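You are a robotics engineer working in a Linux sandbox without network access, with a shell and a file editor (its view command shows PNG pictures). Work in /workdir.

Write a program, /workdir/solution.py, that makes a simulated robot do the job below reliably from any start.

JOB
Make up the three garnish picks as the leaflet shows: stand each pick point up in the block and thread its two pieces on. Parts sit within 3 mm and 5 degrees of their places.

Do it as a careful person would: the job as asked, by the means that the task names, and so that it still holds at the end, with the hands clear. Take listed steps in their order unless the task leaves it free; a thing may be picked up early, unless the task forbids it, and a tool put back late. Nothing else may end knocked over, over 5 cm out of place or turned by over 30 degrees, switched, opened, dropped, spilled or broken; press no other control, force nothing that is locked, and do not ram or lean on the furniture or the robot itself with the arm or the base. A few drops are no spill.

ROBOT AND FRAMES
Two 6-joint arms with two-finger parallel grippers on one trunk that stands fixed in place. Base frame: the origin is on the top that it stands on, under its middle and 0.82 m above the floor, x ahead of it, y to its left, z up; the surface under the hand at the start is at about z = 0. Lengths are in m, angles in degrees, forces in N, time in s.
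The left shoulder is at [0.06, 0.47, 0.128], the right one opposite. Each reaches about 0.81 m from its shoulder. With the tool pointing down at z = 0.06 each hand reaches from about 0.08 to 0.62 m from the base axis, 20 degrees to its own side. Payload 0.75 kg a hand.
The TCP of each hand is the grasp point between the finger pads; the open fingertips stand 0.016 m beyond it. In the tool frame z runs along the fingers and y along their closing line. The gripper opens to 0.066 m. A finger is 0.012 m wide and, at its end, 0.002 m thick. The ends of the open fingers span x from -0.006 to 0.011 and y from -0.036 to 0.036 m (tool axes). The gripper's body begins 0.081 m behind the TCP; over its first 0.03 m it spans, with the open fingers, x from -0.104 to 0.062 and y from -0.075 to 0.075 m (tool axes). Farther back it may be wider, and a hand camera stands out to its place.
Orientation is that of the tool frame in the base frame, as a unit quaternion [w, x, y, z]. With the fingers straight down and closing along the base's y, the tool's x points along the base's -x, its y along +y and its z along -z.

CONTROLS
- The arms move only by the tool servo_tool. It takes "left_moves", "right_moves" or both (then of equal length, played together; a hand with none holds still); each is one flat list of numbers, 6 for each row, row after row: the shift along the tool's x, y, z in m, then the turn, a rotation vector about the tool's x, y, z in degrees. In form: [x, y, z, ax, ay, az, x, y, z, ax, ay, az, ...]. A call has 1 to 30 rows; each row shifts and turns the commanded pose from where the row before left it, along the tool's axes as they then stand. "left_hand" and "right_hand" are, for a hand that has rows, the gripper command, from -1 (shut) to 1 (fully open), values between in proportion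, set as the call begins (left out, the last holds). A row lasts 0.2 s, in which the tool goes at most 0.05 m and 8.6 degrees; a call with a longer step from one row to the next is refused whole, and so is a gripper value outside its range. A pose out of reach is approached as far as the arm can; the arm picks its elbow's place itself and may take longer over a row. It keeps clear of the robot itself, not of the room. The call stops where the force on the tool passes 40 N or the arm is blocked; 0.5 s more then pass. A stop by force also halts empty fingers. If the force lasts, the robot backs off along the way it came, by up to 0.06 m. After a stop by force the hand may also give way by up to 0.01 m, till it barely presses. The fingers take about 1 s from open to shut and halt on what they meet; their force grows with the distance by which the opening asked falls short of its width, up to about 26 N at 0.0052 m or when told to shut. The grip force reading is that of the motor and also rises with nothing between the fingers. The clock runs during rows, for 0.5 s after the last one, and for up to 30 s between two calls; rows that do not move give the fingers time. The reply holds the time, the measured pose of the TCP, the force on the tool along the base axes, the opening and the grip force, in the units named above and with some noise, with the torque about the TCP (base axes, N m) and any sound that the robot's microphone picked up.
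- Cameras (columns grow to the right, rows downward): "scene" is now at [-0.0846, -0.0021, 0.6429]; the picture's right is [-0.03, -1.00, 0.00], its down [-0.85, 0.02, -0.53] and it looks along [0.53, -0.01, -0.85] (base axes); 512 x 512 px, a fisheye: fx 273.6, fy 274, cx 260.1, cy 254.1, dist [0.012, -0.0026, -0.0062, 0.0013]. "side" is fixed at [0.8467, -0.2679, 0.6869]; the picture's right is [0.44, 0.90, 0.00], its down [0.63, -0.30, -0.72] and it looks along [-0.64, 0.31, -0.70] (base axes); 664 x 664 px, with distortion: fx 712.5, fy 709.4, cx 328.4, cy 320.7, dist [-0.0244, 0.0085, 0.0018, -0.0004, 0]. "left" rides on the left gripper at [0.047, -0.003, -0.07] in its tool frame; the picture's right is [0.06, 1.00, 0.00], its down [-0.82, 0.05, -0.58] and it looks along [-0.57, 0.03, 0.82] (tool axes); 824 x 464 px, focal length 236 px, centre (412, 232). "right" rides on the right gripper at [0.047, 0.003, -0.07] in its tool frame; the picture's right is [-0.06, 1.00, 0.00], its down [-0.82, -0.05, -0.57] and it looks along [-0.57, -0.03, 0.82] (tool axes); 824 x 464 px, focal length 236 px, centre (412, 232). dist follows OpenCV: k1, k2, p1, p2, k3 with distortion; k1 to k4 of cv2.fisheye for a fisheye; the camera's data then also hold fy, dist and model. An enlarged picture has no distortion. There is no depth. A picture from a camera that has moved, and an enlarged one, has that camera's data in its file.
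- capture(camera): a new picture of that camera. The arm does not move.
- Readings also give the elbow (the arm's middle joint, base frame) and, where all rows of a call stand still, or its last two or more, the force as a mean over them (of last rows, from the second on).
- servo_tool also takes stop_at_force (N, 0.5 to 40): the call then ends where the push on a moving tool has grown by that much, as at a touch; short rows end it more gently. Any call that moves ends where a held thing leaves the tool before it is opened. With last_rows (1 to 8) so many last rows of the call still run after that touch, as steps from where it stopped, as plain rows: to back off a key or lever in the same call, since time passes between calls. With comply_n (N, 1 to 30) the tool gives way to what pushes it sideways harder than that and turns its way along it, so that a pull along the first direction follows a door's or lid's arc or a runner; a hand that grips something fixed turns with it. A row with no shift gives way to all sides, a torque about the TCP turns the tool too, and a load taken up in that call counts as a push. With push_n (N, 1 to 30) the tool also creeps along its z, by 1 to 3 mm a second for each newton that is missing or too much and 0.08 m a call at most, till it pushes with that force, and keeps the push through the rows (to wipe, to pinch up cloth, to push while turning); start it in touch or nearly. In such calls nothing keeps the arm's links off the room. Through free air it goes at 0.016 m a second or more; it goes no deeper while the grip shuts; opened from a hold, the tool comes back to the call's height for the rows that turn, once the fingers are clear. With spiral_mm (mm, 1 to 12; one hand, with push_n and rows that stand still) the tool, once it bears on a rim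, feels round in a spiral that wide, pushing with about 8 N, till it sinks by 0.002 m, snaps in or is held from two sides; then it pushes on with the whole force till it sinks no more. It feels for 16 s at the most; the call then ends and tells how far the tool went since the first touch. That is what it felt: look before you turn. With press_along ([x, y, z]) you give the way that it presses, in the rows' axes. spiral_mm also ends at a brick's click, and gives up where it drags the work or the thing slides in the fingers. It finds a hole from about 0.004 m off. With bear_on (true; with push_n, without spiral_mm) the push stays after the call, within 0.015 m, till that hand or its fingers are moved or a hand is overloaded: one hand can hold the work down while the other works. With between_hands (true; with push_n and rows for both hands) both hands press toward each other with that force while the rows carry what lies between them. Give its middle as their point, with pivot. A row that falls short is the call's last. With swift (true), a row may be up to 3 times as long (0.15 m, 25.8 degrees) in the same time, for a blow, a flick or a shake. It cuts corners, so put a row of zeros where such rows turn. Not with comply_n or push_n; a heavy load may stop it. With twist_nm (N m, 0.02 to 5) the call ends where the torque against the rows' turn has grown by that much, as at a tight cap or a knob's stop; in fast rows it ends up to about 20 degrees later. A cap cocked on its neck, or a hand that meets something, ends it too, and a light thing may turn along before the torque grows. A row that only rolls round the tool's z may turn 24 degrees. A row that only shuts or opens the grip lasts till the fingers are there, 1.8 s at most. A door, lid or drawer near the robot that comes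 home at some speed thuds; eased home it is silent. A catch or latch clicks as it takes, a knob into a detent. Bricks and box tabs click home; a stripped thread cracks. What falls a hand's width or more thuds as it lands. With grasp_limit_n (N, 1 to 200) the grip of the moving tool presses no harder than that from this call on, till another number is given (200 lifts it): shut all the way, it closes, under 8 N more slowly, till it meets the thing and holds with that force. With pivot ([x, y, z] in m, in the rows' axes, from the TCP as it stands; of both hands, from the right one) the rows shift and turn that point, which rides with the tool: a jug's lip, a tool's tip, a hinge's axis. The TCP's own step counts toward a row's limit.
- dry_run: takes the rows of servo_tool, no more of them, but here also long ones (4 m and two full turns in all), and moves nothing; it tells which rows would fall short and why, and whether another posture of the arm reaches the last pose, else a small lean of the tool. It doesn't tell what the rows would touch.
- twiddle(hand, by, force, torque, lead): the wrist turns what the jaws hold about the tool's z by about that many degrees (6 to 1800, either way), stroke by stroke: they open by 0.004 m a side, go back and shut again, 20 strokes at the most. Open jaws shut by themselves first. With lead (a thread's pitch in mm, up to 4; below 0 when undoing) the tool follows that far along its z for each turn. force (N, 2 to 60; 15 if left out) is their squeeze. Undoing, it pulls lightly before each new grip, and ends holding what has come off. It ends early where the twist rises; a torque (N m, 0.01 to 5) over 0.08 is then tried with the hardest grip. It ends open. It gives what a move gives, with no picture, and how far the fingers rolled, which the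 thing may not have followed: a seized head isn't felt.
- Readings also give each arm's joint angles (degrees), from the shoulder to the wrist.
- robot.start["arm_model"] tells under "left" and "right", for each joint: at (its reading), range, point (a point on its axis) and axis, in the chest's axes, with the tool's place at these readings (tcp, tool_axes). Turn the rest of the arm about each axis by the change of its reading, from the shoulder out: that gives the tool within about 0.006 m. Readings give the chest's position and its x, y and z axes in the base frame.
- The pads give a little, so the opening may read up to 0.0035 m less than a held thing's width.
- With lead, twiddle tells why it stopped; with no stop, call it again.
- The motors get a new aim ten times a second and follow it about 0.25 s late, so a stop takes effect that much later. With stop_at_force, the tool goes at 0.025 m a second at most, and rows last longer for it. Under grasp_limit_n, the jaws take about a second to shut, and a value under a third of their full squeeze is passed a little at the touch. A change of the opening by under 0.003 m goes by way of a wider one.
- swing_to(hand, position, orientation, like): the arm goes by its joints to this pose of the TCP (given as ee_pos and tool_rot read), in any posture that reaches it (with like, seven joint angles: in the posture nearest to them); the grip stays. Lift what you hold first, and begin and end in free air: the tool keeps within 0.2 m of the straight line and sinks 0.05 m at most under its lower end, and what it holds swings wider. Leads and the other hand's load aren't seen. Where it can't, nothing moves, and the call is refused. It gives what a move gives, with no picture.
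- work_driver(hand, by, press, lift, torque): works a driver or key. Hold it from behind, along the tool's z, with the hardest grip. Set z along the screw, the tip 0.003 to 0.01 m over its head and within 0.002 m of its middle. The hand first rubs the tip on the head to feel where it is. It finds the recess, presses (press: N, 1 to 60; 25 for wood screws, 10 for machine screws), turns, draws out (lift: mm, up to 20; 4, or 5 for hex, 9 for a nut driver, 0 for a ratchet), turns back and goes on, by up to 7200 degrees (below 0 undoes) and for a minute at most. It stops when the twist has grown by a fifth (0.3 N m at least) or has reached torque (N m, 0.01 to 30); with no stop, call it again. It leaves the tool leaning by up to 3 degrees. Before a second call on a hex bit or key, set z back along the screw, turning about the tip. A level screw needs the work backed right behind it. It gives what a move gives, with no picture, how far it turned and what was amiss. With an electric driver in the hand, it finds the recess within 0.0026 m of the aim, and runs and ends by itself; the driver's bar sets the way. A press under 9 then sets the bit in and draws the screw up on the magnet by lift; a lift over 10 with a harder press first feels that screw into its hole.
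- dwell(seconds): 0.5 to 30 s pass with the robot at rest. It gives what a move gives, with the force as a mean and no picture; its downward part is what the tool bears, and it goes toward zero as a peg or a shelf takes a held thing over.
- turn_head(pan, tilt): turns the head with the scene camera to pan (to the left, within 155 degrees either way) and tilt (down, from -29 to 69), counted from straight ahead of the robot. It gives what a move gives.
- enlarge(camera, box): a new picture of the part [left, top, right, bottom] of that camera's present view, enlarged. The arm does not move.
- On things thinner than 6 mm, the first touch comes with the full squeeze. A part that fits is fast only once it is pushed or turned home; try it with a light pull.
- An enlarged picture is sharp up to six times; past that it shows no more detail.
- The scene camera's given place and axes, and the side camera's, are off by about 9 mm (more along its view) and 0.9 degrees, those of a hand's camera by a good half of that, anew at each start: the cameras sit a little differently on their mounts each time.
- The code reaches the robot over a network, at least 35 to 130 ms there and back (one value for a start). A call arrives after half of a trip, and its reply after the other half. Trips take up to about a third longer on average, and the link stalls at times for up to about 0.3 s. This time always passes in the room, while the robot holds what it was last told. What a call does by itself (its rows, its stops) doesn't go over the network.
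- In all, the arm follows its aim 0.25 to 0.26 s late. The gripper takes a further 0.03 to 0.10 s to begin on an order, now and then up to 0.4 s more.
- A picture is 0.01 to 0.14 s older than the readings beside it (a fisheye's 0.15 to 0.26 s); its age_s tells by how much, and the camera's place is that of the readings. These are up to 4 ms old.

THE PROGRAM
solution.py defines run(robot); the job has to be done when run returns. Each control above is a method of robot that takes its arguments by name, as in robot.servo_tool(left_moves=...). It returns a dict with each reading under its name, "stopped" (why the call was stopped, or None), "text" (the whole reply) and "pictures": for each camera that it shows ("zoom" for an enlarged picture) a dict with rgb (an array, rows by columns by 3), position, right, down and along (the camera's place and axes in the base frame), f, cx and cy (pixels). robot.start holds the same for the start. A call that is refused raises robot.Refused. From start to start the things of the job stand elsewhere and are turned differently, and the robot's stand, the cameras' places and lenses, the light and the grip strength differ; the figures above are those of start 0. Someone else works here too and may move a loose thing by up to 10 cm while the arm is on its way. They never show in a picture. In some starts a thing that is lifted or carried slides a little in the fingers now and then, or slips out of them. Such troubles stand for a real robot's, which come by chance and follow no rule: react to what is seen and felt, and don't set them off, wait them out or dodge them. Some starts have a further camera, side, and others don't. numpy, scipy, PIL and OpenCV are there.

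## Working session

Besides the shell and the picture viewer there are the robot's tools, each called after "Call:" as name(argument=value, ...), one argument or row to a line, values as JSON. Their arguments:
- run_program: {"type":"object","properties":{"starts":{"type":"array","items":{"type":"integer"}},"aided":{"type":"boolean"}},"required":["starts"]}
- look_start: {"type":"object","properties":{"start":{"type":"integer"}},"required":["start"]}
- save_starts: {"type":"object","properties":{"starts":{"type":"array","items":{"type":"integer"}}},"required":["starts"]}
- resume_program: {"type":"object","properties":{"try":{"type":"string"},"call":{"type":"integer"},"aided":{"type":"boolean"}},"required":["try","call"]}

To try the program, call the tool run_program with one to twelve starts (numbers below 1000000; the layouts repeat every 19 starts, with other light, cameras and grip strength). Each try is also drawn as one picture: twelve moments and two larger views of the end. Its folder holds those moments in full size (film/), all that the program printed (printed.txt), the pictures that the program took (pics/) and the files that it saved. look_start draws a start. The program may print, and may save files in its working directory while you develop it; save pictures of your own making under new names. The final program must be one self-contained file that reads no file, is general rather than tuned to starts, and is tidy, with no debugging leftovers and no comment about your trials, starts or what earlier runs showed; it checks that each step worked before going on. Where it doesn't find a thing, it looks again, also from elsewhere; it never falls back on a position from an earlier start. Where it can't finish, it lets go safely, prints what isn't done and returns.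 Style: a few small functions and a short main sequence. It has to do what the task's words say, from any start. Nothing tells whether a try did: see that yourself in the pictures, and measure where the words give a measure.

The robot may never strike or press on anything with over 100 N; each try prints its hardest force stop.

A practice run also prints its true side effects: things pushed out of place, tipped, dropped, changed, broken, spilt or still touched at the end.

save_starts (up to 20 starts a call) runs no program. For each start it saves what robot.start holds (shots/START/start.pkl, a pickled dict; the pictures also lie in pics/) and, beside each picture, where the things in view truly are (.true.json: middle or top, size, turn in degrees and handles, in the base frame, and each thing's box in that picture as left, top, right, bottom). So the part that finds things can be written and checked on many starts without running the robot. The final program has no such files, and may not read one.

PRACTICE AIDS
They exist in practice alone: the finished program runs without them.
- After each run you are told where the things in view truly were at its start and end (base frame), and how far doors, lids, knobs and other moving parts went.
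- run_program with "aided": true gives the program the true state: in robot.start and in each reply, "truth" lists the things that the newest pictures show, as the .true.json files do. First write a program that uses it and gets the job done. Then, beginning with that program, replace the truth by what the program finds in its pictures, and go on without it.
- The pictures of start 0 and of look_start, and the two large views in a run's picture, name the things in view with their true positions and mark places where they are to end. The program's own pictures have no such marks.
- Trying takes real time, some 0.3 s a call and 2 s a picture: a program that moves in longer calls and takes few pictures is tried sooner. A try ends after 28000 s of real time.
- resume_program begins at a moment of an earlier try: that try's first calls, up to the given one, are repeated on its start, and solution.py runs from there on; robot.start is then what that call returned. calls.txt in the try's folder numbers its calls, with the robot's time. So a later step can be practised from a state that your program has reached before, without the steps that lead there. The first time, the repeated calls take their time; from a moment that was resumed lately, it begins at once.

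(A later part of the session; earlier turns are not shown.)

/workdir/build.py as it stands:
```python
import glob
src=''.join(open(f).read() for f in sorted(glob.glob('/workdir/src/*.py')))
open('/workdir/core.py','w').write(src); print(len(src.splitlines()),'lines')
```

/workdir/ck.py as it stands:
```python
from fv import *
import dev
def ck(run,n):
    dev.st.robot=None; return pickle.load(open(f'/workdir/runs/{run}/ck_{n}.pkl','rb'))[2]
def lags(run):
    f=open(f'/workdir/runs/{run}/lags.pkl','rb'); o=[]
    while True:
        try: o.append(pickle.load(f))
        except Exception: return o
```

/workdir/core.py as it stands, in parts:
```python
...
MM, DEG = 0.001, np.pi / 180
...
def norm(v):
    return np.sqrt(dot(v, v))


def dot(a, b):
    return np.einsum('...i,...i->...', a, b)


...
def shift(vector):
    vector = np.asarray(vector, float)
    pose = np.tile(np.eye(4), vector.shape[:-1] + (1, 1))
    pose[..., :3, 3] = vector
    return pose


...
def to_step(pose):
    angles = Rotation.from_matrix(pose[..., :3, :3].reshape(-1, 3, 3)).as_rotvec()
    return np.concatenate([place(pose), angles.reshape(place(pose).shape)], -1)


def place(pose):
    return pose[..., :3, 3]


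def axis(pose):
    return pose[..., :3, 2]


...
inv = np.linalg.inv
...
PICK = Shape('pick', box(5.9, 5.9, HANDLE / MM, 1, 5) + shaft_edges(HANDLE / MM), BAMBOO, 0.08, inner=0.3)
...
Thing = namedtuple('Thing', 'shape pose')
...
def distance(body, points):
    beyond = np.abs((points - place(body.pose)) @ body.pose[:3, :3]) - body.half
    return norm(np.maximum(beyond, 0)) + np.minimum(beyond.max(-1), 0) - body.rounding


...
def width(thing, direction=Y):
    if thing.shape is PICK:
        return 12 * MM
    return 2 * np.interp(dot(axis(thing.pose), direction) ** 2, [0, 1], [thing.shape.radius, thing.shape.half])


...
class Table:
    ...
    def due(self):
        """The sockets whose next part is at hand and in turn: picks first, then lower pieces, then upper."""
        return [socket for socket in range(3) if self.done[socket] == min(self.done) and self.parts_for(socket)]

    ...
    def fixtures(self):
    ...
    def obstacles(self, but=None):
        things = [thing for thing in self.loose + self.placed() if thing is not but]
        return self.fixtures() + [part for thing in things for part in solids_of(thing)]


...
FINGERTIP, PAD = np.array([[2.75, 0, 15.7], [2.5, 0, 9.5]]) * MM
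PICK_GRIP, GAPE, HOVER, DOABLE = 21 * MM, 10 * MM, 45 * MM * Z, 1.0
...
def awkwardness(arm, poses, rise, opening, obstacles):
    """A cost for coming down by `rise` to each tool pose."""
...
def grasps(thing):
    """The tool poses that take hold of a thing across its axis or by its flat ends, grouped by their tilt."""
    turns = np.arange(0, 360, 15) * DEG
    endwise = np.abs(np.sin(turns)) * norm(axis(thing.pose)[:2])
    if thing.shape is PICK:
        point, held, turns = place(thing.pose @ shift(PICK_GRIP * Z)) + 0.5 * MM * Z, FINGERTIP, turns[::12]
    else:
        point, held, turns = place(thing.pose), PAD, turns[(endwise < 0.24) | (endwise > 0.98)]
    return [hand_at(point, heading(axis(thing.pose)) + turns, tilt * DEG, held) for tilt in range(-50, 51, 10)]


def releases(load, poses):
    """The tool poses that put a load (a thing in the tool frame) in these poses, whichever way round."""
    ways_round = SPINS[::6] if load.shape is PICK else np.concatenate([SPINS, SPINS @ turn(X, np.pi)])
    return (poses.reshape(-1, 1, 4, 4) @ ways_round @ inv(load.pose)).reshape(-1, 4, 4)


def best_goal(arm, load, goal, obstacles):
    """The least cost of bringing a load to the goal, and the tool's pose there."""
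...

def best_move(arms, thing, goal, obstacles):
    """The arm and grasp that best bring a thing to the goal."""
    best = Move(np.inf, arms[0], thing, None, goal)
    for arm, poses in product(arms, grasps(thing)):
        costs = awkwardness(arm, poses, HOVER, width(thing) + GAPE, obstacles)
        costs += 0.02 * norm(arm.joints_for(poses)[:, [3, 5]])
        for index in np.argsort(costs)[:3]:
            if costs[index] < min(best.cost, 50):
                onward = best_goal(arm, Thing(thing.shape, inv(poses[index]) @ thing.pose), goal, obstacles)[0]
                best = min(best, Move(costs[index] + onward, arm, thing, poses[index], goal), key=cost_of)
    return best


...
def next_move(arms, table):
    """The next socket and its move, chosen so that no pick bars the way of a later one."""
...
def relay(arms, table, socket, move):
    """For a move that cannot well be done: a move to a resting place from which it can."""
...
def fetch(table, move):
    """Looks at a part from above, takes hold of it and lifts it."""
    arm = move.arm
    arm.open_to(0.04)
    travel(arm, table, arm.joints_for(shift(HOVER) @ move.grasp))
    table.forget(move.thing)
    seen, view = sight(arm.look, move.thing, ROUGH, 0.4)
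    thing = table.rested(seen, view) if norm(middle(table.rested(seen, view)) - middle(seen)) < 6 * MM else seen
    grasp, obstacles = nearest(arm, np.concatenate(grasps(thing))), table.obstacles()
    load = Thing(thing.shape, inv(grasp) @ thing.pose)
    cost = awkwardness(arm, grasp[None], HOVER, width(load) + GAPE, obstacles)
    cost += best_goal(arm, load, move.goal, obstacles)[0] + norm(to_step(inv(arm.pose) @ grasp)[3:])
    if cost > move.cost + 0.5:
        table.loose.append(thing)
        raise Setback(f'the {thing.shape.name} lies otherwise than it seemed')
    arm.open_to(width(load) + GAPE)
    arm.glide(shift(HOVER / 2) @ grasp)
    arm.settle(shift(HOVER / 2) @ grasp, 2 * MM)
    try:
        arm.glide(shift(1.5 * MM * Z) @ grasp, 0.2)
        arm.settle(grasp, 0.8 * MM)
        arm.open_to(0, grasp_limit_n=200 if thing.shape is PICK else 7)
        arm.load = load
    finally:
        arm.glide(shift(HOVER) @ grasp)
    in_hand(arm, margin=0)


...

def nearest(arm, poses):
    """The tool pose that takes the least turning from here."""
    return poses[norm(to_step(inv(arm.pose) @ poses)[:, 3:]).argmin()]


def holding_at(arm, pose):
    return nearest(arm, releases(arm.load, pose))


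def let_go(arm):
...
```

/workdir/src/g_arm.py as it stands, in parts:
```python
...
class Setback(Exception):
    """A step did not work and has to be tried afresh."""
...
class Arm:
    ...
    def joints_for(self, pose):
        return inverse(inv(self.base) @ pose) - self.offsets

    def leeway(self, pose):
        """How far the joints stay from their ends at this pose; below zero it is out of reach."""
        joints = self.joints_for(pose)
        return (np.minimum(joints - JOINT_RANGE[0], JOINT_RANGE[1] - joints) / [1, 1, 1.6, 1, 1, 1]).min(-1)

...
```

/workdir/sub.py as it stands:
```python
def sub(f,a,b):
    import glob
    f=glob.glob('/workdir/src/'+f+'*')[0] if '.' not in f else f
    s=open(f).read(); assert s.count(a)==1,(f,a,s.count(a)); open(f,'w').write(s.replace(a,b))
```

Call:
run_program(
  starts=[12,31,50,9,28,16,4,0,2,3,7,10],
  aided=true,
)

```text
start 12: the program ran to its end; ended at 1398 s after 677 calls; force stops 0; side effects: none; picture: runs/034_start12/film.png
truly, at the start (base frame, m): pick block middle [0.272, -0.282, 0.018], turned -6.0 degrees; bamboo pick middle [0.316, 0.161, 0.016], turned -92.0 degrees; green olive middle [0.246, -0.112, 0.023], turned 163.0 degrees; black olive middle [0.136, -0.108, 0.012], turned -161.0 degrees; bamboo pick middle [0.318, 0.203, 0.016], turned -92.0 degrees; pitted cherry middle [0.147, 0.154, 0.01], turned -90.0 degrees; pitted cherry middle [0.267, 0.108, 0.02], turned 46.0 degrees; bamboo pick middle [0.32, 0.245, 0.016], turned -92.0 degrees; pearl onion middle [0.262, -0.063, 0.02], turned 98.0 degrees; green olive middle [0.151, -0.032, 0.013], turned -95.0 degrees; teal garnish board middle [0.313, 0.013, 0.005], turned -92.0 degrees; garnish leaflet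 middle [0.602, -0.075, 0.133], turned -100.0 degrees; top tool unit drawer middle [0.18, -0.022, -0.128], slid to 0.0 (shut 0.0, open 0.475); tumbler middle [0.245, -0.49, 0.046], turned -90.0 degrees
truly, at the end (base frame, m): pick block middle [0.315, -0.339, 0.018], turned -5.0 degrees; bamboo pick middle [0.246, -0.325, 0.073], turned 175.0 degrees; green olive middle [0.385, -0.337, 0.08], turned 56.0 degrees; black olive middle [0.247, -0.324, 0.085], turned -14.0 degrees; bamboo pick middle [0.316, -0.331, 0.073], turned -5.0 degrees; pitted cherry middle [0.316, -0.332, 0.077], turned 100.0 degrees; pitted cherry middle [0.317, -0.331, 0.057], turned -114.0 degrees; bamboo pick middle [0.385, -0.338, 0.073], turned -5.0 degrees; pearl onion middle [0.387, -0.338, 0.057], turned -50.0 degrees; green olive middle [0.246, -0.324, 0.06], turned 93.0 degrees; tumbler middle [0.245, -0.49, 0.046], turned -90.0 degrees; shot glass middle [0.235, 0.63, 0.03], turned -90.0 degrees; coaster middle [0.26, -0.61, 0.003], turned -90.0 degrees; shot glass middle [0.235, 0.71, 0.03], turned -90.0 degrees; coaster middle [0.25, -0.74, 0.003], turned -70.0 degrees; soda button middle [0.065, -0.74, 0.041], slid to -0.0 (shut 0.0, open 0.004)
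truly, parts that move: top tool unit drawer slides from 0 (shut) to 475 (open) mm: 0 at the start, 0 to 0 on the way, 0 at the end; soda button slides from 0 (shut) to 4 (open) mm: -0 at the start, -0 to -0 on the way, -0 at the end; second tool unit drawer slides from 0 (shut) to 475 (open) mm: 0 at the start, 0 to 0 on the way, 0 at the end; third tool unit drawer slides from 0 (shut) to 475 (open) mm: 0 at the start, 0 to 0 on the way, 0 at the end
Martini: done
Manhattan: done
Gibson: done

start 31: the program ran to its end; ended at 1327 s after 638 calls; force stops 0; side effects: none; picture: runs/034_start31/film.png
truly, at the start (base frame, m): pick block middle [0.272, -0.282, 0.018], turned -6.0 degrees; bamboo pick middle [0.316, 0.161, 0.016], turned -92.0 degrees; green olive middle [0.246, -0.112, 0.023], turned 163.0 degrees; black olive middle [0.136, -0.108, 0.012], turned -161.0 degrees; bamboo pick middle [0.318, 0.203, 0.016], turned -92.0 degrees; pitted cherry middle [0.147, 0.154, 0.01], turned -90.0 degrees; pitted cherry middle [0.267, 0.108, 0.02], turned 46.0 degrees; bamboo pick middle [0.32, 0.245, 0.016], turned -92.0 degrees; pearl onion middle [0.262, -0.063, 0.02], turned 98.0 degrees; green olive middle [0.151, -0.032, 0.013], turned -95.0 degrees; teal garnish board middle [0.313, 0.013, 0.005], turned -92.0 degrees; garnish leaflet middle [0.602, -0.075, 0.133], turned -100.0 degrees; tumbler middle [0.245, -0.49, 0.046], turned -90.0 degrees; top tool unit drawer middle [0.18, -0.022, -0.128], slid to 0.0 (shut 0.0, open 0.475); coaster middle [0.26, -0.61, 0.003], turned -90.0 degrees
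truly, at the end (base frame, m): pick block middle [0.295, -0.31, 0.018], turned 14.0 degrees; bamboo pick middle [0.361, -0.285, 0.073], turned 14.0 degrees; green olive middle [0.36, -0.284, 0.08], turned -1.0 degrees; black olive middle [0.225, -0.318, 0.085], turned 5.0 degrees; bamboo pick middle [0.292, -0.302, 0.073], turned 13.0 degrees; pitted cherry middle [0.292, -0.301, 0.077], turned 120.0 degrees; pitted cherry middle [0.292, -0.302, 0.057], turned -92.0 degrees; bamboo pick middle [0.225, -0.32, 0.073], turned -166.0 degrees; pearl onion middle [0.361, -0.284, 0.057], turned -49.0 degrees; green olive middle [0.225, -0.318, 0.06], turned 80.0 degrees; tumbler middle [0.245, -0.49, 0.046], turned -90.0 degrees; shot glass middle [0.235, 0.63, 0.03], turned -90.0 degrees; coaster middle [0.26, -0.61, 0.003], turned -90.0 degrees; shot glass middle [0.235, 0.71, 0.03], turned -90.0 degrees; coaster middle [0.25, -0.74, 0.003], turned -70.0 degrees; soda button middle [0.065, -0.74, 0.041], slid to -0.0 (shut 0.0, open 0.004)
truly, parts that move: top tool unit drawer slides from 0 (shut) to 475 (open) mm: 0 at the start, 0 to 0 on the way, 0 at the end; soda button slides from 0 (shut) to 4 (open) mm: -0 at the start, -0 to -0 on the way, -0 at the end; second tool unit drawer slides from 0 (shut) to 475 (open) mm: 0 at the start, 0 to 0 on the way, 0 at the end; third tool unit drawer slides from 0 (shut) to 475 (open) mm: 0 at the start, 0 to 0 on the way, 0 at the end
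Martini: done
Manhattan: done
Gibson: done

start 50: the program ran to its end; ended at 1389 s after 674 calls; force stops 0; side effects: none; picture: runs/034_start50/film.png
truly, at the start (base frame, m): pick block middle [0.272, -0.282, 0.018], turned -6.0 degrees; bamboo pick middle [0.316, 0.161, 0.016], turned -92.0 degrees; green olive middle [0.246, -0.112, 0.023], turned 163.0 degrees; black olive middle [0.136, -0.108, 0.012], turned -161.0 degrees; bamboo pick middle [0.318, 0.203, 0.016], turned -92.0 degrees; pitted cherry middle [0.147, 0.154, 0.01], turned -90.0 degrees; pitted cherry middle [0.267, 0.108, 0.02], turned 46.0 degrees; bamboo pick middle [0.32, 0.245, 0.016], turned -92.0 degrees; pearl onion middle [0.262, -0.063, 0.02], turned 98.0 degrees; green olive middle [0.151, -0.032, 0.013], turned -95.0 degrees; teal garnish board middle [0.313, 0.013, 0.005], turned -92.0 degrees; garnish leaflet middle [0.602, -0.075, 0.133], turned -100.0 degrees; tumbler middle [0.245, -0.49, 0.046], turned -90.0 degrees; top tool unit drawer middle [0.18, -0.022, -0.128], slid to 0.0 (shut 0.0, open 0.475)
truly, at the end (base frame, m): pick block middle [0.293, -0.295, 0.018], turned -12.0 degrees; bamboo pick middle [0.295, -0.288, 0.073], turned -103.0 degrees; green olive middle [0.362, -0.303, 0.08], turned -26.0 degrees; black olive middle [0.225, -0.272, 0.085], turned 11.0 degrees; bamboo pick middle [0.226, -0.272, 0.073], turned -103.0 degrees; pitted cherry middle [0.294, -0.287, 0.077], turned 105.0 degrees; pitted cherry middle [0.294, -0.288, 0.057], turned -96.0 degrees; bamboo pick middle [0.364, -0.302, 0.073], turned -12.0 degrees; pearl onion middle [0.362, -0.302, 0.057], turned -59.0 degrees; green olive middle [0.226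, -0.271, 0.06], turned 121.0 degrees; tumbler middle [0.245, -0.49, 0.046], turned -90.0 degrees; shot glass middle [0.235, 0.63, 0.03], turned -90.0 degrees; coaster middle [0.26, -0.61, 0.003], turned -90.0 degrees; shot glass middle [0.235, 0.71, 0.03], turned -90.0 degrees; coaster middle [0.25, -0.74, 0.003], turned -70.0 degrees; soda button middle [0.065, -0.74, 0.041], slid to -0.0 (shut 0.0, open 0.004)
truly, parts that move: top tool unit drawer slides from 0 (shut) to 475 (open) mm: 0 at the start, 0 to 0 on the way, 0 at the end; soda button slides from 0 (shut) to 4 (open) mm: -0 at the start, -0 to -0 on the way, -0 at the end
Martini: done
Manhattan: done
Gibson: done

start 9: the program ran to its end; ended at 1022 s after 523 calls; force stops 0; side effects: none; picture: runs/034_start9/film.png
truly, at the start (base frame, m): pick block middle [0.31, -0.18, 0.028], turned -90.0 degrees; bamboo pick middle [0.287, -0.034, 0.016], turned -90.0 degrees; green olive middle [0.398, -0.246, 0.013], turned -175.0 degrees; black olive middle [0.171, -0.123, 0.012], turned 44.0 degrees; bamboo pick middle [0.287, 0.008, 0.016], turned -90.0 degrees; pitted cherry middle [0.216, -0.481, 0.01], turned 99.0 degrees; pitted cherry middle [0.35, -0.335, 0.02], turned -41.0 degrees; bamboo pick middle [0.287, 0.05, 0.016], turned -90.0 degrees; pearl onion middle [0.181, -0.398, 0.01], turned 31.0 degrees; green olive middle [0.168, -0.238, 0.013], turned -33.0 degrees; shot glass middle [0.235, 0.43, 0.03], turned -90.0 degrees; shot glass middle [0.235, 0.51, 0.03], turned -90.0 degrees; teal garnish board middle [0.29, -0.18, 0.005], turned -90.0 degrees; tumbler middle [0.245, -0.69, 0.046], turned -90.0 degrees; garnish leaflet middle [0.644, -0.282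, 0.133], turned -88.0 degrees
truly, at the end (base frame, m): pick block middle [0.279, -0.353, 0.028], turned -90.0 degrees; bamboo pick middle [0.287, -0.353, 0.083], turned 0.0 degrees; green olive middle [0.287, -0.283, 0.07], turned -157.0 degrees; black olive middle [0.171, -0.123, 0.012], turned 44.0 degrees; bamboo pick middle [0.287, -0.422, 0.083], turned 0.0 degrees; pitted cherry middle [0.286, -0.353, 0.067], turned 3.0 degrees; pitted cherry middle [0.284, -0.473, 0.02], turned -23.0 degrees; bamboo pick middle [0.287, -0.283, 0.083], turned 3.0 degrees; pearl onion middle [0.174, -0.401, 0.01], turned 22.0 degrees; green olive middle [0.168, -0.238, 0.013], turned -33.0 degrees; shot glass middle [0.235, 0.43, 0.03], turned -90.0 degrees; shot glass middle [0.235, 0.51, 0.03], turned -90.0 degrees; tumbler middle [0.245, -0.69, 0.046], turned -90.0 degrees; teal garnish board middle [0.279, -0.262, 0.005], turned -90.0 degrees
truly, parts that move: top tool unit drawer slides from 0 (shut) to 475 (open) mm: 0 at the start, 0 to 0 on the way, 0 at the end; second tool unit drawer slides from 0 (shut) to 475 (open) mm: 0 at the start, 0 to 0 on the way, 0 at the end
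Giving up: the onion cannot be reached.
Martini: not done, lacks black olive
Manhattan: not done, lacks cherry
Gibson: not done, lacks onion, green olive

start 28: the program ran to its end; ended at 994 s after 503 calls; force stops 0; side effects: none; picture: runs/034_start28/film.png
truly, at the start (base frame, m): pick block middle [0.31, -0.18, 0.028], turned -90.0 degrees; bamboo pick middle [0.287, -0.034, 0.016], turned -90.0 degrees; green olive middle [0.398, -0.246, 0.013], turned -175.0 degrees; black olive middle [0.171, -0.123, 0.012], turned 44.0 degrees; bamboo pick middle [0.287, 0.008, 0.016], turned -90.0 degrees; pitted cherry middle [0.216, -0.481, 0.01], turned 99.0 degrees; pitted cherry middle [0.35, -0.335, 0.02], turned -41.0 degrees; bamboo pick middle [0.287, 0.05, 0.016], turned -90.0 degrees; pearl onion middle [0.181, -0.398, 0.01], turned 31.0 degrees; green olive middle [0.168, -0.238, 0.013], turned -33.0 degrees; shot glass middle [0.235, 0.43, 0.03], turned -90.0 degrees; shot glass middle [0.235, 0.51, 0.03], turned -90.0 degrees; teal garnish board middle [0.29, -0.18, 0.005], turned -90.0 degrees; garnish leaflet middle [0.644, -0.282, 0.133], turned -88.0 degrees
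truly, at the end (base frame, m): pick block middle [0.275, -0.314, 0.028], turned -82.0 degrees; bamboo pick middle [0.283, -0.313, 0.083], turned 8.0 degrees; green olive middle [0.273, -0.244, 0.07], turned -1.0 degrees; black olive middle [0.171, -0.123, 0.012], turned 44.0 degrees; bamboo pick middle [0.273, -0.243, 0.083], turned 9.0 degrees; pitted cherry middle [0.216, -0.481, 0.01], turned 99.0 degrees; pitted cherry middle [0.283, -0.313, 0.067], turned 149.0 degrees; bamboo pick middle [0.293, -0.382, 0.083], turned 8.0 degrees; pearl onion middle [0.18, -0.398, 0.01], turned 29.0 degrees; green olive middle [0.168, -0.238, 0.013], turned -33.0 degrees; shot glass middle [0.235, 0.43, 0.03], turned -90.0 degrees; shot glass middle [0.235, 0.51, 0.03], turned -90.0 degrees; tumbler middle [0.245, -0.69, 0.046], turned -90.0 degrees; teal garnish board middle [0.285, -0.21, 0.005], turned -90.0 degrees
truly, parts that move: top tool unit drawer slides from 0 (shut) to 475 (open) mm: 0 at the start, 0 to 0 on the way, 0 at the end; second tool unit drawer slides from 0 (shut) to 475 (open) mm: 0 at the start, 0 to 0 on the way, 0 at the end
Giving up: the onion cannot be reached.
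Martini: not done, lacks black olive
Manhattan: not done, lacks cherry
Gibson: not done, lacks onion, green olive

start 16: the program ran to its end; ended at 1184 s after 564 calls; force stops 0; side effects: none; picture: runs/034_start16/film.png
truly, at the start (base frame, m): pick block middle [0.23, -0.147, 0.027], turned -24.0 degrees; bamboo pick middle [0.299, 0.016, 0.016], turned -91.0 degrees; green olive middle [0.383, -0.114, 0.023], turned -23.0 degrees; black olive middle [0.176, -0.274, 0.012], turned 126.0 degrees; bamboo pick middle [0.3, 0.058, 0.016], turned -91.0 degrees; pitted cherry middle [0.236, -0.413, 0.01], turned -105.0 degrees; pitted cherry middle [0.432, -0.242, 0.01], turned -176.0 degrees; bamboo pick middle [0.3, 0.1, 0.016], turned -91.0 degrees; pearl onion middle [0.298, -0.424, 0.01], turned -102.0 degrees; green olive middle [0.18, -0.338, 0.013], turned -83.0 degrees; shot glass middle [0.235, 0.48, 0.03], turned -90.0 degrees; shot glass middle [0.235, 0.56, 0.03], turned -90.0 degrees; teal garnish board middle [0.3, -0.13, 0.005], turned -91.0 degrees; tumbler middle [0.245, -0.64, 0.046], turned -90.0 degrees
truly, at the end (base frame, m): pick block middle [0.23, -0.146, 0.027], turned -24.0 degrees; bamboo pick middle [0.168, -0.11, 0.08], turned 156.0 degrees; green olive middle [0.168, -0.11, 0.067], turned -107.0 degrees; black olive middle [0.168, -0.111, 0.092], turned 152.0 degrees; bamboo pick middle [0.296, -0.167, 0.083], turned 157.0 degrees; pitted cherry middle [0.232, -0.14, 0.086], turned 125.0 degrees; pitted cherry middle [0.233, -0.139, 0.066], turned 157.0 degrees; bamboo pick middle [0.232, -0.139, 0.082], turned 156.0 degrees; pearl onion middle [0.296, -0.168, 0.067], turned -122.0 degrees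; green olive middle [0.296, -0.169, 0.09], turned 146.0 degrees; shot glass middle [0.235, 0.48, 0.03], turned -90.0 degrees; shot glass middle [0.235, 0.56, 0.03], turned -90.0 degrees; tumbler middle [0.245, -0.64, 0.046], turned -90.0 degrees; coaster middle [0.26, -0.76, 0.003], turned -90.0 degrees
truly, parts that move: top tool unit drawer slides from 0 (shut) to 475 (open) mm: 0 at the start, 0 to 0 on the way, 0 at the end
Martini: done
Manhattan: done
Gibson: done

start 4: the program ran to its end; ended at 1347 s after 668 calls; force stops 0; side effects: none; picture: runs/034_start4/film.png
truly, at the start (base frame, m): pick block middle [0.175, -0.209, 0.025], turned 178.0 degrees; bamboo pick middle [0.287, 0.016, 0.016], turned -90.0 degrees; green olive middle [0.409, -0.163, 0.009], turned -69.0 degrees; black olive middle [0.269, -0.407, 0.012], turned -117.0 degrees; bamboo pick middle [0.287, 0.058, 0.016], turned -90.0 degrees; pitted cherry middle [0.208, -0.008, 0.02], turned -106.0 degrees; pitted cherry middle [0.311, -0.021, 0.02], turned -59.0 degrees; bamboo pick middle [0.287, 0.1, 0.016], turned -90.0 degrees; pearl onion middle [0.216, -0.396, 0.01], turned 166.0 degrees; green olive middle [0.159, -0.366, 0.013], turned -163.0 degrees; shot glass middle [0.235, 0.48, 0.03], turned -90.0 degrees; shot glass middle [0.235, 0.56, 0.03], turned -90.0 degrees; tumbler middle [0.245, -0.64, 0.046], turned -90.0 degrees; teal garnish board middle [0.29, -0.13, 0.005], turned -90.0 degrees
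truly, at the end (base frame, m): pick block middle [0.192, -0.294, 0.026], turned 179.0 degrees; bamboo pick middle [0.257, -0.304, 0.086], turned -2.0 degrees; green olive middle [0.258, -0.305, 0.073], turned 104.0 degrees; black olive middle [0.257, -0.304, 0.098], turned 87.0 degrees; bamboo pick middle [0.187, -0.302, 0.081], turned 89.0 degrees; pitted cherry middle [0.187, -0.302, 0.065], turned 160.0 degrees; pitted cherry middle [0.187, -0.303, 0.085], turned -149.0 degrees; bamboo pick middle [0.117, -0.301, 0.075], turned 179.0 degrees; pearl onion middle [0.117, -0.301, 0.059], turned -145.0 degrees; green olive middle [0.159, -0.366, 0.013], turned -163.0 degrees; shot glass middle [0.235, 0.48, 0.03], turned -90.0 degrees; shot glass middle [0.235, 0.56, 0.03], turned -90.0 degrees; tumbler middle [0.245, -0.64, 0.046], turned -90.0 degrees; coaster middle [0.26, -0.76, 0.003], turned -90.0 degrees
truly, parts that move: top tool unit drawer slides from 0 (shut) to 475 (open) mm: 0 at the start, 0 to 0 on the way, 0 at the end; second tool unit drawer slides from 0 (shut) to 475 (open) mm: 0 at the start, 0 to 0 on the way, 0 at the end
Giving up: the green olive lies otherwise than it seemed.
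Martini: done
Manhattan: done
Gibson: not done, lacks green olive

start 0: the program ran to its end; ended at 1286 s after 633 calls; force stops 0; side effects: none; picture: runs/034_start0/film.png
truly, at the start (base frame, m): pick block middle [0.31, 0.02, 0.028], turned -90.0 degrees; bamboo pick middle [0.287, 0.166, 0.016], turned -90.0 degrees; green olive middle [0.181, 0.0, 0.013], turned -146.0 degrees; black olive middle [0.167, -0.18, 0.012], turned 93.0 degrees; bamboo pick middle [0.287, 0.208, 0.016], turned -90.0 degrees; pitted cherry middle [0.316, -0.279, 0.01], turned 8.0 degrees; pitted cherry middle [0.153, 0.059, 0.01], turned 21.0 degrees; bamboo pick middle [0.287, 0.25, 0.016], turned -90.0 degrees; pearl onion middle [0.218, -0.187, 0.02], turned 152.0 degrees; green olive middle [0.165, 0.155, 0.009], turned -41.0 degrees; teal garnish board middle [0.29, 0.02, 0.005], turned -90.0 degrees; garnish leaflet middle [0.65, -0.08, 0.133], turned -97.0 degrees; top tool unit drawer middle [0.18, -0.022, -0.128], slid to 0.0 (shut 0.0, open 0.475)
truly, at the end (base frame, m): pick block middle [0.315, -0.005, 0.028], turned -83.0 degrees; bamboo pick middle [0.314, 0.066, 0.083], turned -83.0 degrees; green olive middle [0.315, 0.066, 0.07], turned -132.0 degrees; black olive middle [0.314, 0.064, 0.095], turned 138.0 degrees; bamboo pick middle [0.332, -0.073, 0.083], turned -173.0 degrees; pitted cherry middle [0.323, -0.002, 0.087], turned 95.0 degrees; pitted cherry middle [0.322, -0.005, 0.067], turned 42.0 degrees; bamboo pick middle [0.323, -0.004, 0.083], turned -83.0 degrees; pearl onion middle [0.333, -0.074, 0.067], turned -118.0 degrees; green olive middle [0.331, -0.074, 0.09], turned -40.0 degrees; tumbler middle [0.245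, -0.49, 0.046], turned -90.0 degrees; shot glass middle [0.235, 0.63, 0.03], turned -90.0 degrees; coaster middle [0.26, -0.61, 0.003], turned -90.0 degrees; shot glass middle [0.235, 0.71, 0.03], turned -90.0 degrees; coaster middle [0.25, -0.74, 0.003], turned -70.0 degrees; soda button middle [0.065, -0.74, 0.041], slid to -0.0 (shut 0.0, open 0.004)
truly, parts that move: top tool unit drawer slides from 0 (shut) to 475 (open) mm: 0 at the start, 0 to 0 on the way, 0 at the end; soda button slides from 0 (shut) to 4 (open) mm: -0 at the start, -0 to -0 on the way, -0 at the end
Martini: done
Manhattan: done
Gibson: done

start 2: the program ran to its end; ended at 1285 s after 618 calls; force stops 0; side effects: none; picture: runs/034_start2/film.png
truly, at the start (base frame, m): pick block middle [0.317, 0.029, 0.028], turned -89.0 degrees; bamboo pick middle [0.292, 0.174, 0.016], turned -89.0 degrees; green olive middle [0.22, -0.032, 0.023], turned 20.0 degrees; black olive middle [0.22, -0.169, 0.022], turned -69.0 degrees; bamboo pick middle [0.291, 0.216, 0.016], turned -89.0 degrees; pitted cherry middle [0.148, -0.139, 0.01], turned -15.0 degrees; pitted cherry middle [0.226, 0.114, 0.02], turned 60.0 degrees; bamboo pick middle [0.29, 0.258, 0.016], turned -89.0 degrees; pearl onion middle [0.31, -0.258, 0.01], turned -145.0 degrees; green olive middle [0.148, 0.009, 0.013], turned 91.0 degrees; teal garnish board middle [0.297, 0.028, 0.005], turned -89.0 degrees; garnish leaflet middle [0.613, 0.048, 0.133], turned -108.0 degrees; top tool unit drawer middle [0.18, -0.022, -0.128], slid to 0.0 (shut 0.0, open 0.475); tumbler middle [0.245, -0.49, 0.046], turned -90.0 degrees
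truly, at the end (base frame, m): pick block middle [0.331, -0.093, 0.028], turned -45.0 degrees; bamboo pick middle [0.387, -0.136, 0.083], turned -135.0 degrees; green olive middle [0.385, -0.137, 0.09], turned 152.0 degrees; black olive middle [0.287, -0.038, 0.095], turned 55.0 degrees; bamboo pick middle [0.337, -0.087, 0.083], turned -134.0 degrees; pitted cherry middle [0.336, -0.088, 0.067], turned 85.0 degrees; pitted cherry middle [0.337, -0.086, 0.087], turned -180.0 degrees; bamboo pick middle [0.287, -0.038, 0.083], turned 135.0 degrees; pearl onion middle [0.386, -0.136, 0.067], turned -13.0 degrees; green olive middle [0.287, -0.039, 0.07], turned 79.0 degrees; tumbler middle [0.245, -0.49, 0.046], turned -90.0 degrees; shot glass middle [0.235, 0.63, 0.03], turned -90.0 degrees; coaster middle [0.26, -0.61, 0.003], turned -90.0 degrees; shot glass middle [0.235, 0.71, 0.03], turned -90.0 degrees; coaster middle [0.25, -0.74, 0.003], turned -70.0 degrees; soda button middle [0.065, -0.74, 0.041], slid to -0.0 (shut 0.0, open 0.004)
truly, parts that move: top tool unit drawer slides from 0 (shut) to 475 (open) mm: 0 at the start, 0 to 0 on the way, 0 at the end; soda button slides from 0 (shut) to 4 (open) mm: -0 at the start, -0 to -0 on the way, -0 at the end; second tool unit drawer slides from 0 (shut) to 475 (open) mm: 0 at the start, 0 to 0 on the way, 0 at the end
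Martini: done
Manhattan: done
Gibson: done

start 3: the program crashed; ended at 156 s after 80 calls; force stops 0; side effects: none; picture: runs/034_start3/film.png
truly, at the start (base frame, m): pick block middle [0.259, 0.041, 0.027], turned -7.0 degrees; bamboo pick middle [0.287, 0.166, 0.016], turned -90.0 degrees; green olive middle [0.208, -0.059, 0.023], turned -162.0 degrees; black olive middle [0.14, -0.144, 0.012], turned -169.0 degrees; bamboo pick middle [0.287, 0.208, 0.016], turned -90.0 degrees; pitted cherry middle [0.31, -0.09, 0.02], turned -167.0 degrees; pitted cherry middle [0.177, -0.117, 0.01], turned -94.0 degrees; bamboo pick middle [0.287, 0.25, 0.016], turned -90.0 degrees; pearl onion middle [0.151, -0.1, 0.01], turned 1.0 degrees; green olive middle [0.165, -0.218, 0.013], turned -108.0 degrees; teal garnish board middle [0.29, 0.02, 0.005], turned -90.0 degrees; garnish leaflet middle [0.572, -0.046, 0.133], turned -73.0 degrees; tumbler middle [0.245, -0.49, 0.046], turned -90.0 degrees; top tool unit drawer middle [0.18, -0.022, -0.128], slid to 0.0 (shut 0.0, open 0.475)
truly, at the end (base frame, m): pick block middle [0.297, 0.047, 0.027], turned 3.0 degrees; bamboo pick middle [0.299, 0.169, 0.016], turned -88.0 degrees; green olive middle [0.224, -0.058, 0.023], turned -161.0 degrees; black olive middle [0.14, -0.144, 0.012], turned -169.0 degrees; bamboo pick middle [0.297, 0.211, 0.016], turned -88.0 degrees; pitted cherry middle [0.327, -0.087, 0.02], turned -166.0 degrees; pitted cherry middle [0.177, -0.117, 0.01], turned -94.0 degrees; bamboo pick middle [0.296, 0.253, 0.016], turned -88.0 degrees; pearl onion middle [0.151, -0.1, 0.01], turned 1.0 degrees; green olive middle [0.165, -0.218, 0.013], turned -108.0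 degrees; teal garnish board middle [0.306, 0.023, 0.005], turned -89.0 degrees; top tool unit drawer middle [0.18, -0.022, -0.128], slid to 0.0 (shut 0.0, open 0.475); garnish leaflet middle [0.572, -0.046, 0.133], turned -73.0 degrees; shot glass middle [0.235, 0.63, 0.03], turned -90.0 degrees; shot glass middle [0.235, 0.71, 0.03], turned -90.0 degrees; second tool unit drawer middle [0.18, -0.022, -0.263], slid to 0.0 (shut 0.0, open 0.475)
truly, parts that move: top tool unit drawer slides from 0 (shut) to 475 (open) mm: 0 at the start, 0 to 0 on the way, 0 at the end; soda button slides from 0 (shut) to 4 (open) mm: -0 at the start, -0 to -0 on the way, -0 at the end; second tool unit drawer slides from 0 (shut) to 475 (open) mm: 0 at the start, 0 to 0 on the way, 0 at the end
Traceback (most recent call last):
  File "solution.py", line 47, in run
    robot=dev.Robot(robot); shove(robot); full(robot)
                            ~~~~~^^^^^^^
  File "solution.py", line 44, in shove
    a.glide(shift(HOVER)@a.pose); park(a,t); t.survey()
    ~~~~~~~^^^^^^^^^^^^^^^^^^^^^
  File "/workdir/dev.py", line 49, in w
    r = g(*a, **k); f(r, *a, **k); return r
  File "/workdir/core.py", line 511, in glide
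    raise Setback(f'the {self.side} hand is held up on its way')
core.Setback: the right hand is held up on its way

start 7: the program ran to its end; ended at 1447 s after 622 calls; force stops 0; side effects: none; picture: runs/034_start7/film.png
truly, at the start (base frame, m): pick block middle [0.31, 0.02, 0.028], turned -90.0 degrees; bamboo pick middle [0.287, 0.166, 0.016], turned -90.0 degrees; green olive middle [0.185, -0.15, 0.013], turned 9.0 degrees; black olive middle [0.221, 0.101, 0.022], turned 167.0 degrees; bamboo pick middle [0.287, 0.208, 0.016], turned -90.0 degrees; pitted cherry middle [0.166, -0.197, 0.01], turned -105.0 degrees; pitted cherry middle [0.375, -0.223, 0.02], turned -67.0 degrees; bamboo pick middle [0.287, 0.25, 0.016], turned -90.0 degrees; pearl onion middle [0.155, -0.079, 0.01], turned 30.0 degrees; green olive middle [0.199, 0.022, 0.023], turned -25.0 degrees; teal garnish board middle [0.29, 0.02, 0.005], turned -90.0 degrees; tumbler middle [0.245, -0.49, 0.046], turned -90.0 degrees; garnish leaflet middle [0.638, 0.091, 0.133], turned -82.0 degrees; top tool unit drawer middle [0.18, -0.022, -0.128], slid to 0.0 (shut 0.0, open 0.475)
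truly, at the end (base frame, m): pick block middle [0.314, -0.066, 0.028], turned -104.0 degrees; bamboo pick middle [0.322, -0.068, 0.083], turned 167.0 degrees; green olive middle [0.307, -0.136, 0.09], turned 172.0 degrees; black olive middle [0.339, -0.001, 0.095], turned -161.0 degrees; bamboo pick middle [0.306, -0.136, 0.083], turned 167.0 degrees; pitted cherry middle [0.323, -0.069, 0.087], turned -52.0 degrees; pitted cherry middle [0.322, -0.068, 0.067], turned 170.0 degrees; bamboo pick middle [0.339, 0.0, 0.083], turned 167.0 degrees; pearl onion middle [0.306, -0.137, 0.067], turned 11.0 degrees; green olive middle [0.338, 0.001, 0.07], turned 46.0 degrees; tumbler middle [0.245, -0.49, 0.046], turned -90.0 degrees; shot glass middle [0.235, 0.63, 0.03], turned -90.0 degrees; coaster middle [0.26, -0.61, 0.003], turned -90.0 degrees; shot glass middle [0.235, 0.71, 0.03], turned -90.0 degrees; coaster middle [0.25, -0.74, 0.003], turned -70.0 degrees; soda button middle [0.065, -0.74, 0.041], slid to -0.0 (shut 0.0, open 0.004)
truly, parts that move: top tool unit drawer slides from 0 (shut) to 475 (open) mm: 0 at the start, 0 to 0 on the way, 0 at the end; soda button slides from 0 (shut) to 4 (open) mm: -0 at the start, -0 to -0 on the way, -0 at the end; second tool unit drawer slides from 0 (shut) to 475 (open) mm: 0 at the start, 0 to 0 on the way, 0 at the end; third tool unit drawer slides from 0 (shut) to 475 (open) mm: 0 at the start, 0 to 0 on the way, 0 at the end
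Martini: done
Manhattan: done
Gibson: done

start 10: the program crashed; ended at 161 s after 80 calls; force stops 0; side effects: none; picture: runs/034_start10/film.png
truly, at the start (base frame, m): pick block middle [0.314, 0.031, 0.028], turned -87.0 degrees; bamboo pick middle [0.284, 0.176, 0.016], turned -87.0 degrees; green olive middle [0.305, -0.116, 0.023], turned -147.0 degrees; black olive middle [0.252, -0.166, 0.022], turned 131.0 degrees; bamboo pick middle [0.282, 0.218, 0.016], turned -87.0 degrees; pitted cherry middle [0.144, -0.183, 0.01], turned 172.0 degrees; pitted cherry middle [0.184, 0.031, 0.01], turned 26.0 degrees; bamboo pick middle [0.28, 0.26, 0.016], turned -87.0 degrees; pearl onion middle [0.173, -0.268, 0.01], turned -110.0 degrees; green olive middle [0.24, -0.041, 0.023], turned 30.0 degrees; teal garnish board middle [0.294, 0.03, 0.005], turned -87.0 degrees; garnish leaflet middle [0.614, 0.095, 0.133], turned -105.0 degrees; tumbler middle [0.245, -0.49, 0.046], turned -90.0 degrees; top tool unit drawer middle [0.18, -0.022, -0.128], slid to 0.0 (shut 0.0, open 0.475)
truly, at the end (base frame, m): pick block middle [0.314, 0.031, 0.028], turned -87.0 degrees; bamboo pick middle [0.284, 0.176, 0.016], turned -87.0 degrees; green olive middle [0.305, -0.116, 0.023], turned -147.0 degrees; black olive middle [0.252, -0.166, 0.022], turned 131.0 degrees; bamboo pick middle [0.282, 0.218, 0.016], turned -87.0 degrees; pitted cherry middle [0.144, -0.183, 0.01], turned 172.0 degrees; pitted cherry middle [0.184, 0.031, 0.01], turned 26.0 degrees; bamboo pick middle [0.28, 0.26, 0.016], turned -87.0 degrees; pearl onion middle [0.173, -0.268, 0.01], turned -110.0 degrees; green olive middle [0.24, -0.041, 0.023], turned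 30.0 degrees; teal garnish board middle [0.294, 0.03, 0.005], turned -87.0 degrees; garnish leaflet middle [0.614, 0.095, 0.133], turned -105.0 degrees; top tool unit drawer middle [0.18, -0.022, -0.128], slid to 0.0 (shut 0.0, open 0.475); shot glass middle [0.235, 0.63, 0.03], turned -90.0 degrees; shot glass middle [0.235, 0.71, 0.03], turned -90.0 degrees; muddler middle [0.805, -0.037, 0.014], turned -89.0 degrees
truly, parts that move: top tool unit drawer slides from 0 (shut) to 475 (open) mm: 0 at the start, 0 to 0 on the way, 0 at the end; soda button slides from 0 (shut) to 4 (open) mm: -0 at the start, -0 to -0 on the way, -0 at the end; second tool unit drawer slides from 0 (shut) to 475 (open) mm: 0 at the start, 0 to 0 on the way, 0 at the end
Traceback (most recent call last):
  File "solution.py", line 47, in run
    robot=dev.Robot(robot); shove(robot); full(robot)
                            ~~~~~^^^^^^^
  File "solution.py", line 44, in shove
    a.glide(shift(HOVER)@a.pose); park(a,t); t.survey()
    ~~~~~~~^^^^^^^^^^^^^^^^^^^^^
  File "/workdir/dev.py", line 49, in w
    r = g(*a, **k); f(r, *a, **k); return r
  File "/workdir/core.py", line 511, in glide
    raise Setback(f'the {self.side} hand is held up on its way')
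core.Setback: the right hand is held up on its way
```

```bash
cd /workdir; tail -75 runs/034_start4/log.txt | grep -v "open \|rest_at" | cut -c1-150 | tail -42; for s in 12 31 50 9 28; do grep " cal \[" runs/034_start$s/log.txt | cut -d']' -f1,2 | sed -n 4p; done; grep -h SETBACK runs/034_start*/log.txt | cut -d']' -f2 | cut -c1-75 | sort | uniq -c | sort -rn | head -20
```

```text
[586 1184] CHECKPOINT [3, 3, 2]
[596 1191]   fit#311 sight<identify green olive 0.58 [ 1.02  2.14 -2.04  0.24 -1.38 -6.29]
[596 1191]   fit#312 sight<identify green olive 0.57 [ 0.37 -0.55 -0.97  0.09 -1.24 19.48]
[596 1191] SETBACK the green olive is not where it should be
[597 1191]   fit#313 sight<identify green olive 0.58 [ 1.01  2.15 -2.03  0.25 -1.37 -6.27]
[597 1191]   fit#314 sight<identify green olive 0.59 [ 0.39 -0.52 -1.   -0.02 -1.33 49.56]
[597 1191] NEXT 2 right green olive 2.84 [ 0.16 -0.37  0.01] 40
[601 1218]   fit#315 sight<fetch green olive 0.64 [-0.74  1.4  -1.56  0.13  0.9  -3.47]
[601 1218]   fit#316 sight<fetch green olive 0.64 [-0.14  0.05 -0.15 -0.11 -0.57  0.  ]
[604 1223] SETBACK the right hand is held up on its way
[604 1223] CHECKPOINT [3, 3, 2]
[615 1234]   fit#322 sight<identify green olive 0.59 [ 1.11  2.   -2.31  0.35 -1.22 -2.19]
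[615 1234]   fit#323 sight<identify green olive 0.58 [  0.36  -0.49  -0.89   0.48  -1.14 -10.63]
[615 1234] SETBACK the green olive is not where it should be
[616 1234]   fit#324 sight<identify green olive 0.59 [ 1.02  2.19 -2.05  0.56 -1.35 -5.86]
[616 1234]   fit#325 sight<identify green olive 0.58 [ 0.4  -0.63 -1.07 -0.03 -1.27 49.64]
[616 1234] NEXT 2 right green olive 2.79 [ 0.16 -0.37  0.01] -40
[616 1234] RELAY right 2.46
[620 1258]   fit#326 sight<fetch green olive 0.66 [-0.45  0.59 -2.56 -0.29  0.65 -0.01]
[620 1258]   fit#327 sight<fetch green olive 0.66 [ -0.08   0.05  -0.35  -1.36  -0.07 155.33]
[622 1263] glide [1.33 0.64 5.3 ] [-0.46 -1.21 -0.77]
[624 1266] settle [1.27 0.26 1.2 ] [-0.18 -0.53 -0.44]
[625 1269] glide [1.67 0.52 3.85] [-0.48 -0.76 -0.42]
[637 1290] SETBACK the right hand does not come to its place
[638 1293] glide [ 0.95  0.18 -0.76] [-0.01 -0.61 -0.32]
[638 1293] CHECKPOINT [3, 3, 2]
[648 1301]   fit#333 sight<identify green olive 0.58 [  1.01   2.13  -2.08   0.38  -1.22 -11.12]
[648 1301]   fit#334 sight<identify green olive 0.58 [  0.53  -0.75  -1.36   1.23  -0.38 -92.04]
[648 1301] SETBACK the green olive is not where it should be
[649 1301]   fit#335 sight<identify green olive 0.59 [ 1.1   2.02 -2.27  0.21 -1.3   2.5 ]
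[649 1301]   fit#336 sight<identify green olive 0.58 [  0.53  -0.73  -1.29   1.09  -0.74 -80.02]
[649 1301] SETBACK the green olive is not where it should be
[652 1309]   fit#337 sight<identify green olive 0.57 [-0.06  0.67 -3.7  -0.2  -1.25 -3.65]
[652 1309]   fit#338 sight<identify green olive 0.62 [-0.28  0.07 -1.43 -0.24 -1.17 -0.  ]
[652 1309] SETBACK the green olive is not where it should be
[653 1309]   fit#339 sight<identify green olive 0.57 [-0.04  0.68 -3.62 -0.28 -1.24  5.63]
[653 1309]   fit#340 sight<identify green olive 0.63 [ -0.31   0.08  -1.6    0.62  -1.13 -80.01]
[655 1315] NEXT 2 right green olive 2.75 [ 0.16 -0.37  0.01] 50
[659 1336]   fit#341 sight<fetch green olive 0.78 [-1.24 -1.75 -1.15 -0.64  0.18  8.23]
[659 1336]   fit#342 sight<fetch green olive 0.78 [-0.1   0.05 -0.08 -0.25 -0.56 -0.  ]
[659 1336] SETBACK the green olive lies otherwise than it seemed
[663 1347] END cpu 246 MB 298
[257 462] cal [5.64 0.75 0.98 1.7  0.9  1.53 0.6  1.06 1.5 
[159 264] cal [1.11 0.49 0.78 0.76 0.56 1.11 3.14 1.39 0.91
[228 413] cal [0.9  0.84 0.92 1.27 1.12 2.78 0.9  0.41 0.75
[246 436] cal [0.56 0.52 0.64 1.03 0.33 0.34 0.36 0.38 1.27
[232 414] cal [0.73 0.28 0.29 0.62 0.86 0.41 0.52 0.33 0.4 
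     36  SETBACK the cherry is not where it should be
     21  SETBACK the right hand is held up on its way
     15  SETBACK the right arm was stopped: stopped in row 2 (right hand): it sank 
     12  SETBACK the pick is not where it should be
     11  SETBACK the left arm was stopped: stopped in row 2 (left hand): it sank an
     10  SETBACK the onion cannot be reached
      9  SETBACK the green olive is not where it should be
      3  SETBACK the onion lies otherwise than it seemed
      3  SETBACK the green olive lies otherwise than it seemed
      2  SETBACK the block is not to be seen
      1  SETBACK the right hand does not come to its place
      1  SETBACK the right arm was stopped: stopped in row 8 (right hand): the held
      1  SETBACK the right arm was stopped: stopped in row 25 (right hand): the hel
      1  SETBACK the right arm was stopped: stopped in row 23 (right hand): the hel
      1  SETBACK the right arm was stopped: stopped in row 20 (right hand): the hel
      1  SETBACK the right arm was stopped: stopped in row 13 (right hand): the hel
      1  SETBACK the pick's point is not where it should be
      1  SETBACK the block is not where it should be
```

```bash
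cd /workdir && export OPENBLAS_NUM_THREADS=1 && cat > ed15.py <<'EOF'
from sub import sub
sub('i_','''    """The tool poses that take hold of a thing across its axis or by its flat ends, grouped by their tilt."""
    turns = np.arange(0, 360, 15) * DEG
    endwise = np.abs(np.sin(turns)) * norm(axis(thing.pose)[:2])
    if thing.shape is PICK:
        point, held, turns = place(thing.pose @ shift(PICK_GRIP * Z)) + 0.5 * MM * Z, FINGERTIP, turns[::12]
    else:
        point, held, turns = place(thing.pose), PAD, turns[(endwise < 0.24) | (endwise > 0.98)]
''','''    """The tool poses that take hold of a thing, grouped by their tilt."""
    point, held, turns = place(thing.pose), PAD, np.arange(0, 360, 15) * DEG
    if thing.shape is PICK:
        point, held, turns = place(thing.pose @ shift(PICK_GRIP * Z)) + 0.5 * MM * Z, FINGERTIP, turns[::12]
''')
sub('i_','''def releases(load''','''def askew(thing, poses):
    """Which grasps close neither across a thing's axis nor on its flat ends."""
    endwise = np.abs(dot(poses[:, :3, 1], axis(thing.pose)))
    return (0.24 < endwise) & (endwise < 0.98)


def releases(load''')
sub('i_','''def best_move(arms, thing, goal, obstacles):
    """The arm and grasp that best bring a thing to the goal."""''','''def best_move(arms, thing, goal, obstacles, inertia=0):
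    """The arm and grasp that best bring a thing to the goal. Inertia favours the way the hand is turned now."""''')
sub('i_','''        costs = awkwardness(arm, poses, HOVER, width(thing) + GAPE, obstacles)
        costs += 0.02 * norm(arm.joints_for(poses)[:, [3, 5]])
''','''        costs = awkwardness(arm, poses, HOVER, width(thing) + GAPE, obstacles) + DOABLE * askew(thing, poses)
        costs += 0.02 * norm(arm.joints_for(poses)[:, [3, 5]]) + inertia * arm.turning_to(poses) ** 2
''')
sub('g_','''    def leeway(self''','''    def turning_to(self, poses):
        return norm(to_step(inv(self.pose) @ poses)[..., 3:])

    def leeway(self''')
sub('j_','''    grasp, obstacles = nearest(arm, np.concatenate(grasps(thing))), table.obstacles()
    load = Thing(thing.shape, inv(grasp) @ thing.pose)
    cost = awkwardness(arm, grasp[None], HOVER, width(load) + GAPE, obstacles)
    cost += best_goal(arm, load, move.goal, obstacles)[0] + norm(to_step(inv(arm.pose) @ grasp)[3:])
    if cost > move.cost + 0.5:
        table.loose.append(thing)
        raise Setback(f'the {thing.shape.name} lies otherwise than it seemed')
''','''    cost, _, _, grasp, _ = best_move([arm], thing, move.goal, table.obstacles(), inertia=2)
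    if cost > move.cost + 0.5:
        table.loose.append(thing)
        raise Setback(f'the {thing.shape.name} lies otherwise than it seemed')
    load = Thing(thing.shape, inv(grasp) @ thing.pose)
''')
sub('j_','''def nearest(arm, poses):
    """The tool pose that takes the least turning from here."""
    return poses[norm(to_step(inv(arm.pose) @ poses)[:, 3:]).argmin()]


def holding_at(arm, pose):
    return nearest(arm, releases(arm.load, pose))
''','''def holding_at(arm, pose):
    """The tool pose that puts the load in this pose with the least turning."""
    return min(releases(arm.load, pose), key=arm.turning_to)
''')
EOF
python ed15.py && python build.py && cat > t31.py <<'EOF'
from ck import *
for run in ('034_start9','034_start28','034_start4'):
    n=max(int(f.split('_')[-1][:-4]) for f in glob.glob(f'runs/{run}/ck_*')); arms,t=ck(run,n)
    for a in arms: a.failures=[]
    if not t.due(): print(run,'none due'); continue
    k,m=next_move(arms,t); r=relay(arms,t,k,m)
    for x in (m,r):
        if x: print(run,'%.2f'%x.cost,place(x.thing.pose),axis(x.thing.pose),axis(inv(x.grasp)@x.thing.pose),'edge %.1f'%(1e3*distance(t.fixtures()[1],place(x.thing.pose))))
EOF
python t31.py; (timeout 560 python offl.py 0 1 4 6 9 > o1.txt &) ; timeout 560 python offl.py 11 13 15 17 18 > o2.txt; sleep 8; cat o1.txt o2.txt | cut -c1-120
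```

```text
1180 lines
034_start9 5.08 [ 0.18 -0.4   0.01] [ 0.04 -0.03  1.  ] [ 0.47 -0.03 -0.88] edge 10.1
034_start28 4.82 [ 0.18 -0.4   0.01] [ 0.   -0.02  1.  ] [ 0.33 -0.01 -0.94] edge 10.6
034_start4 none due
0 0l0.25/-20 1l0.11/-40 2l0.11/-40 0l0.04/20 2r0.08/10 1r0.08/10 0r0.05/30 1r0.09/10 2l0.46/-20 13s
1 0l0.10/-30 1l0.11/-30 2l0.07/-40 0l0.00/30 1l0.06/0 2l0.06/0 0l0.00/20 2l0.00/20 1r0.42/40 12s
4 0l0.18/-40 1l0.36/-50 2r0.42/-30 1r0.07/10 2r0.25/20 0r0.42/-20 0r0.05/20 1r0.07/10 2r0.45/-30 13s
6 0l0.10/-40 1l0.15/-40 2l0.17/-30 0l0.00/20 1r0.06/-30 2r0.14/20 2l0.00/20 1l0.29/-20 0r0.40/-40 14s
    onion [ 0.18 -0.4   0.01] grasp [ 17.54  -0.49 143.17   9.46  66.44  11.5 ] [(0, 0.1), (1, 0.32)] goal 0.49 [ 23.85 
9 1l0.13/-40 0r0.25/-20 2r0.26/-30 0r0.04/20 1r0.08/10 2r0.92/-30 0l0.02/30 2r0.11/0 1r0.38/30 14s
11 1l0.11/-40 2l0.28/-20 0l0.11/-40 2r0.08/10 1l0.09/10 0r0.15/50 0r0.06/30 1r0.11/20 2r0.51/-20 13s
13 0l0.27/-20 1l0.11/-40 2l0.11/-40 1l0.07/0 0r0.08/40 2r0.09/10 2r0.03/20 0r0.09/30 1l0.10/20 12s
15 0l0.26/-20 1l0.11/-40 2l0.11/-40 0l0.00/20 1r0.08/10 2r0.09/10 0l0.02/20 1l0.09/10 2r0.42/-40 13s
    cherry [ 0.43 -0.19  0.01] grasp [  39.15   20.23  107.4    -8.77   33.24 -159.32] [(0, 0.08)] goal 0.17 [ 83.01  42
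17 0l0.25/-20 1l0.11/-40 2l0.11/-40 0l0.01/20 2r0.08/10 1l0.09/10 0l0.02/20 2l0.40/-40 1r0.74/-20 12s
18 0l0.14/-30 1l0.14/-30 2l0.14/-30 0l0.01/20 1r0.08/10 2r0.10/10 0r0.04/20 1r0.08/10 2r0.44/-20 12s
```

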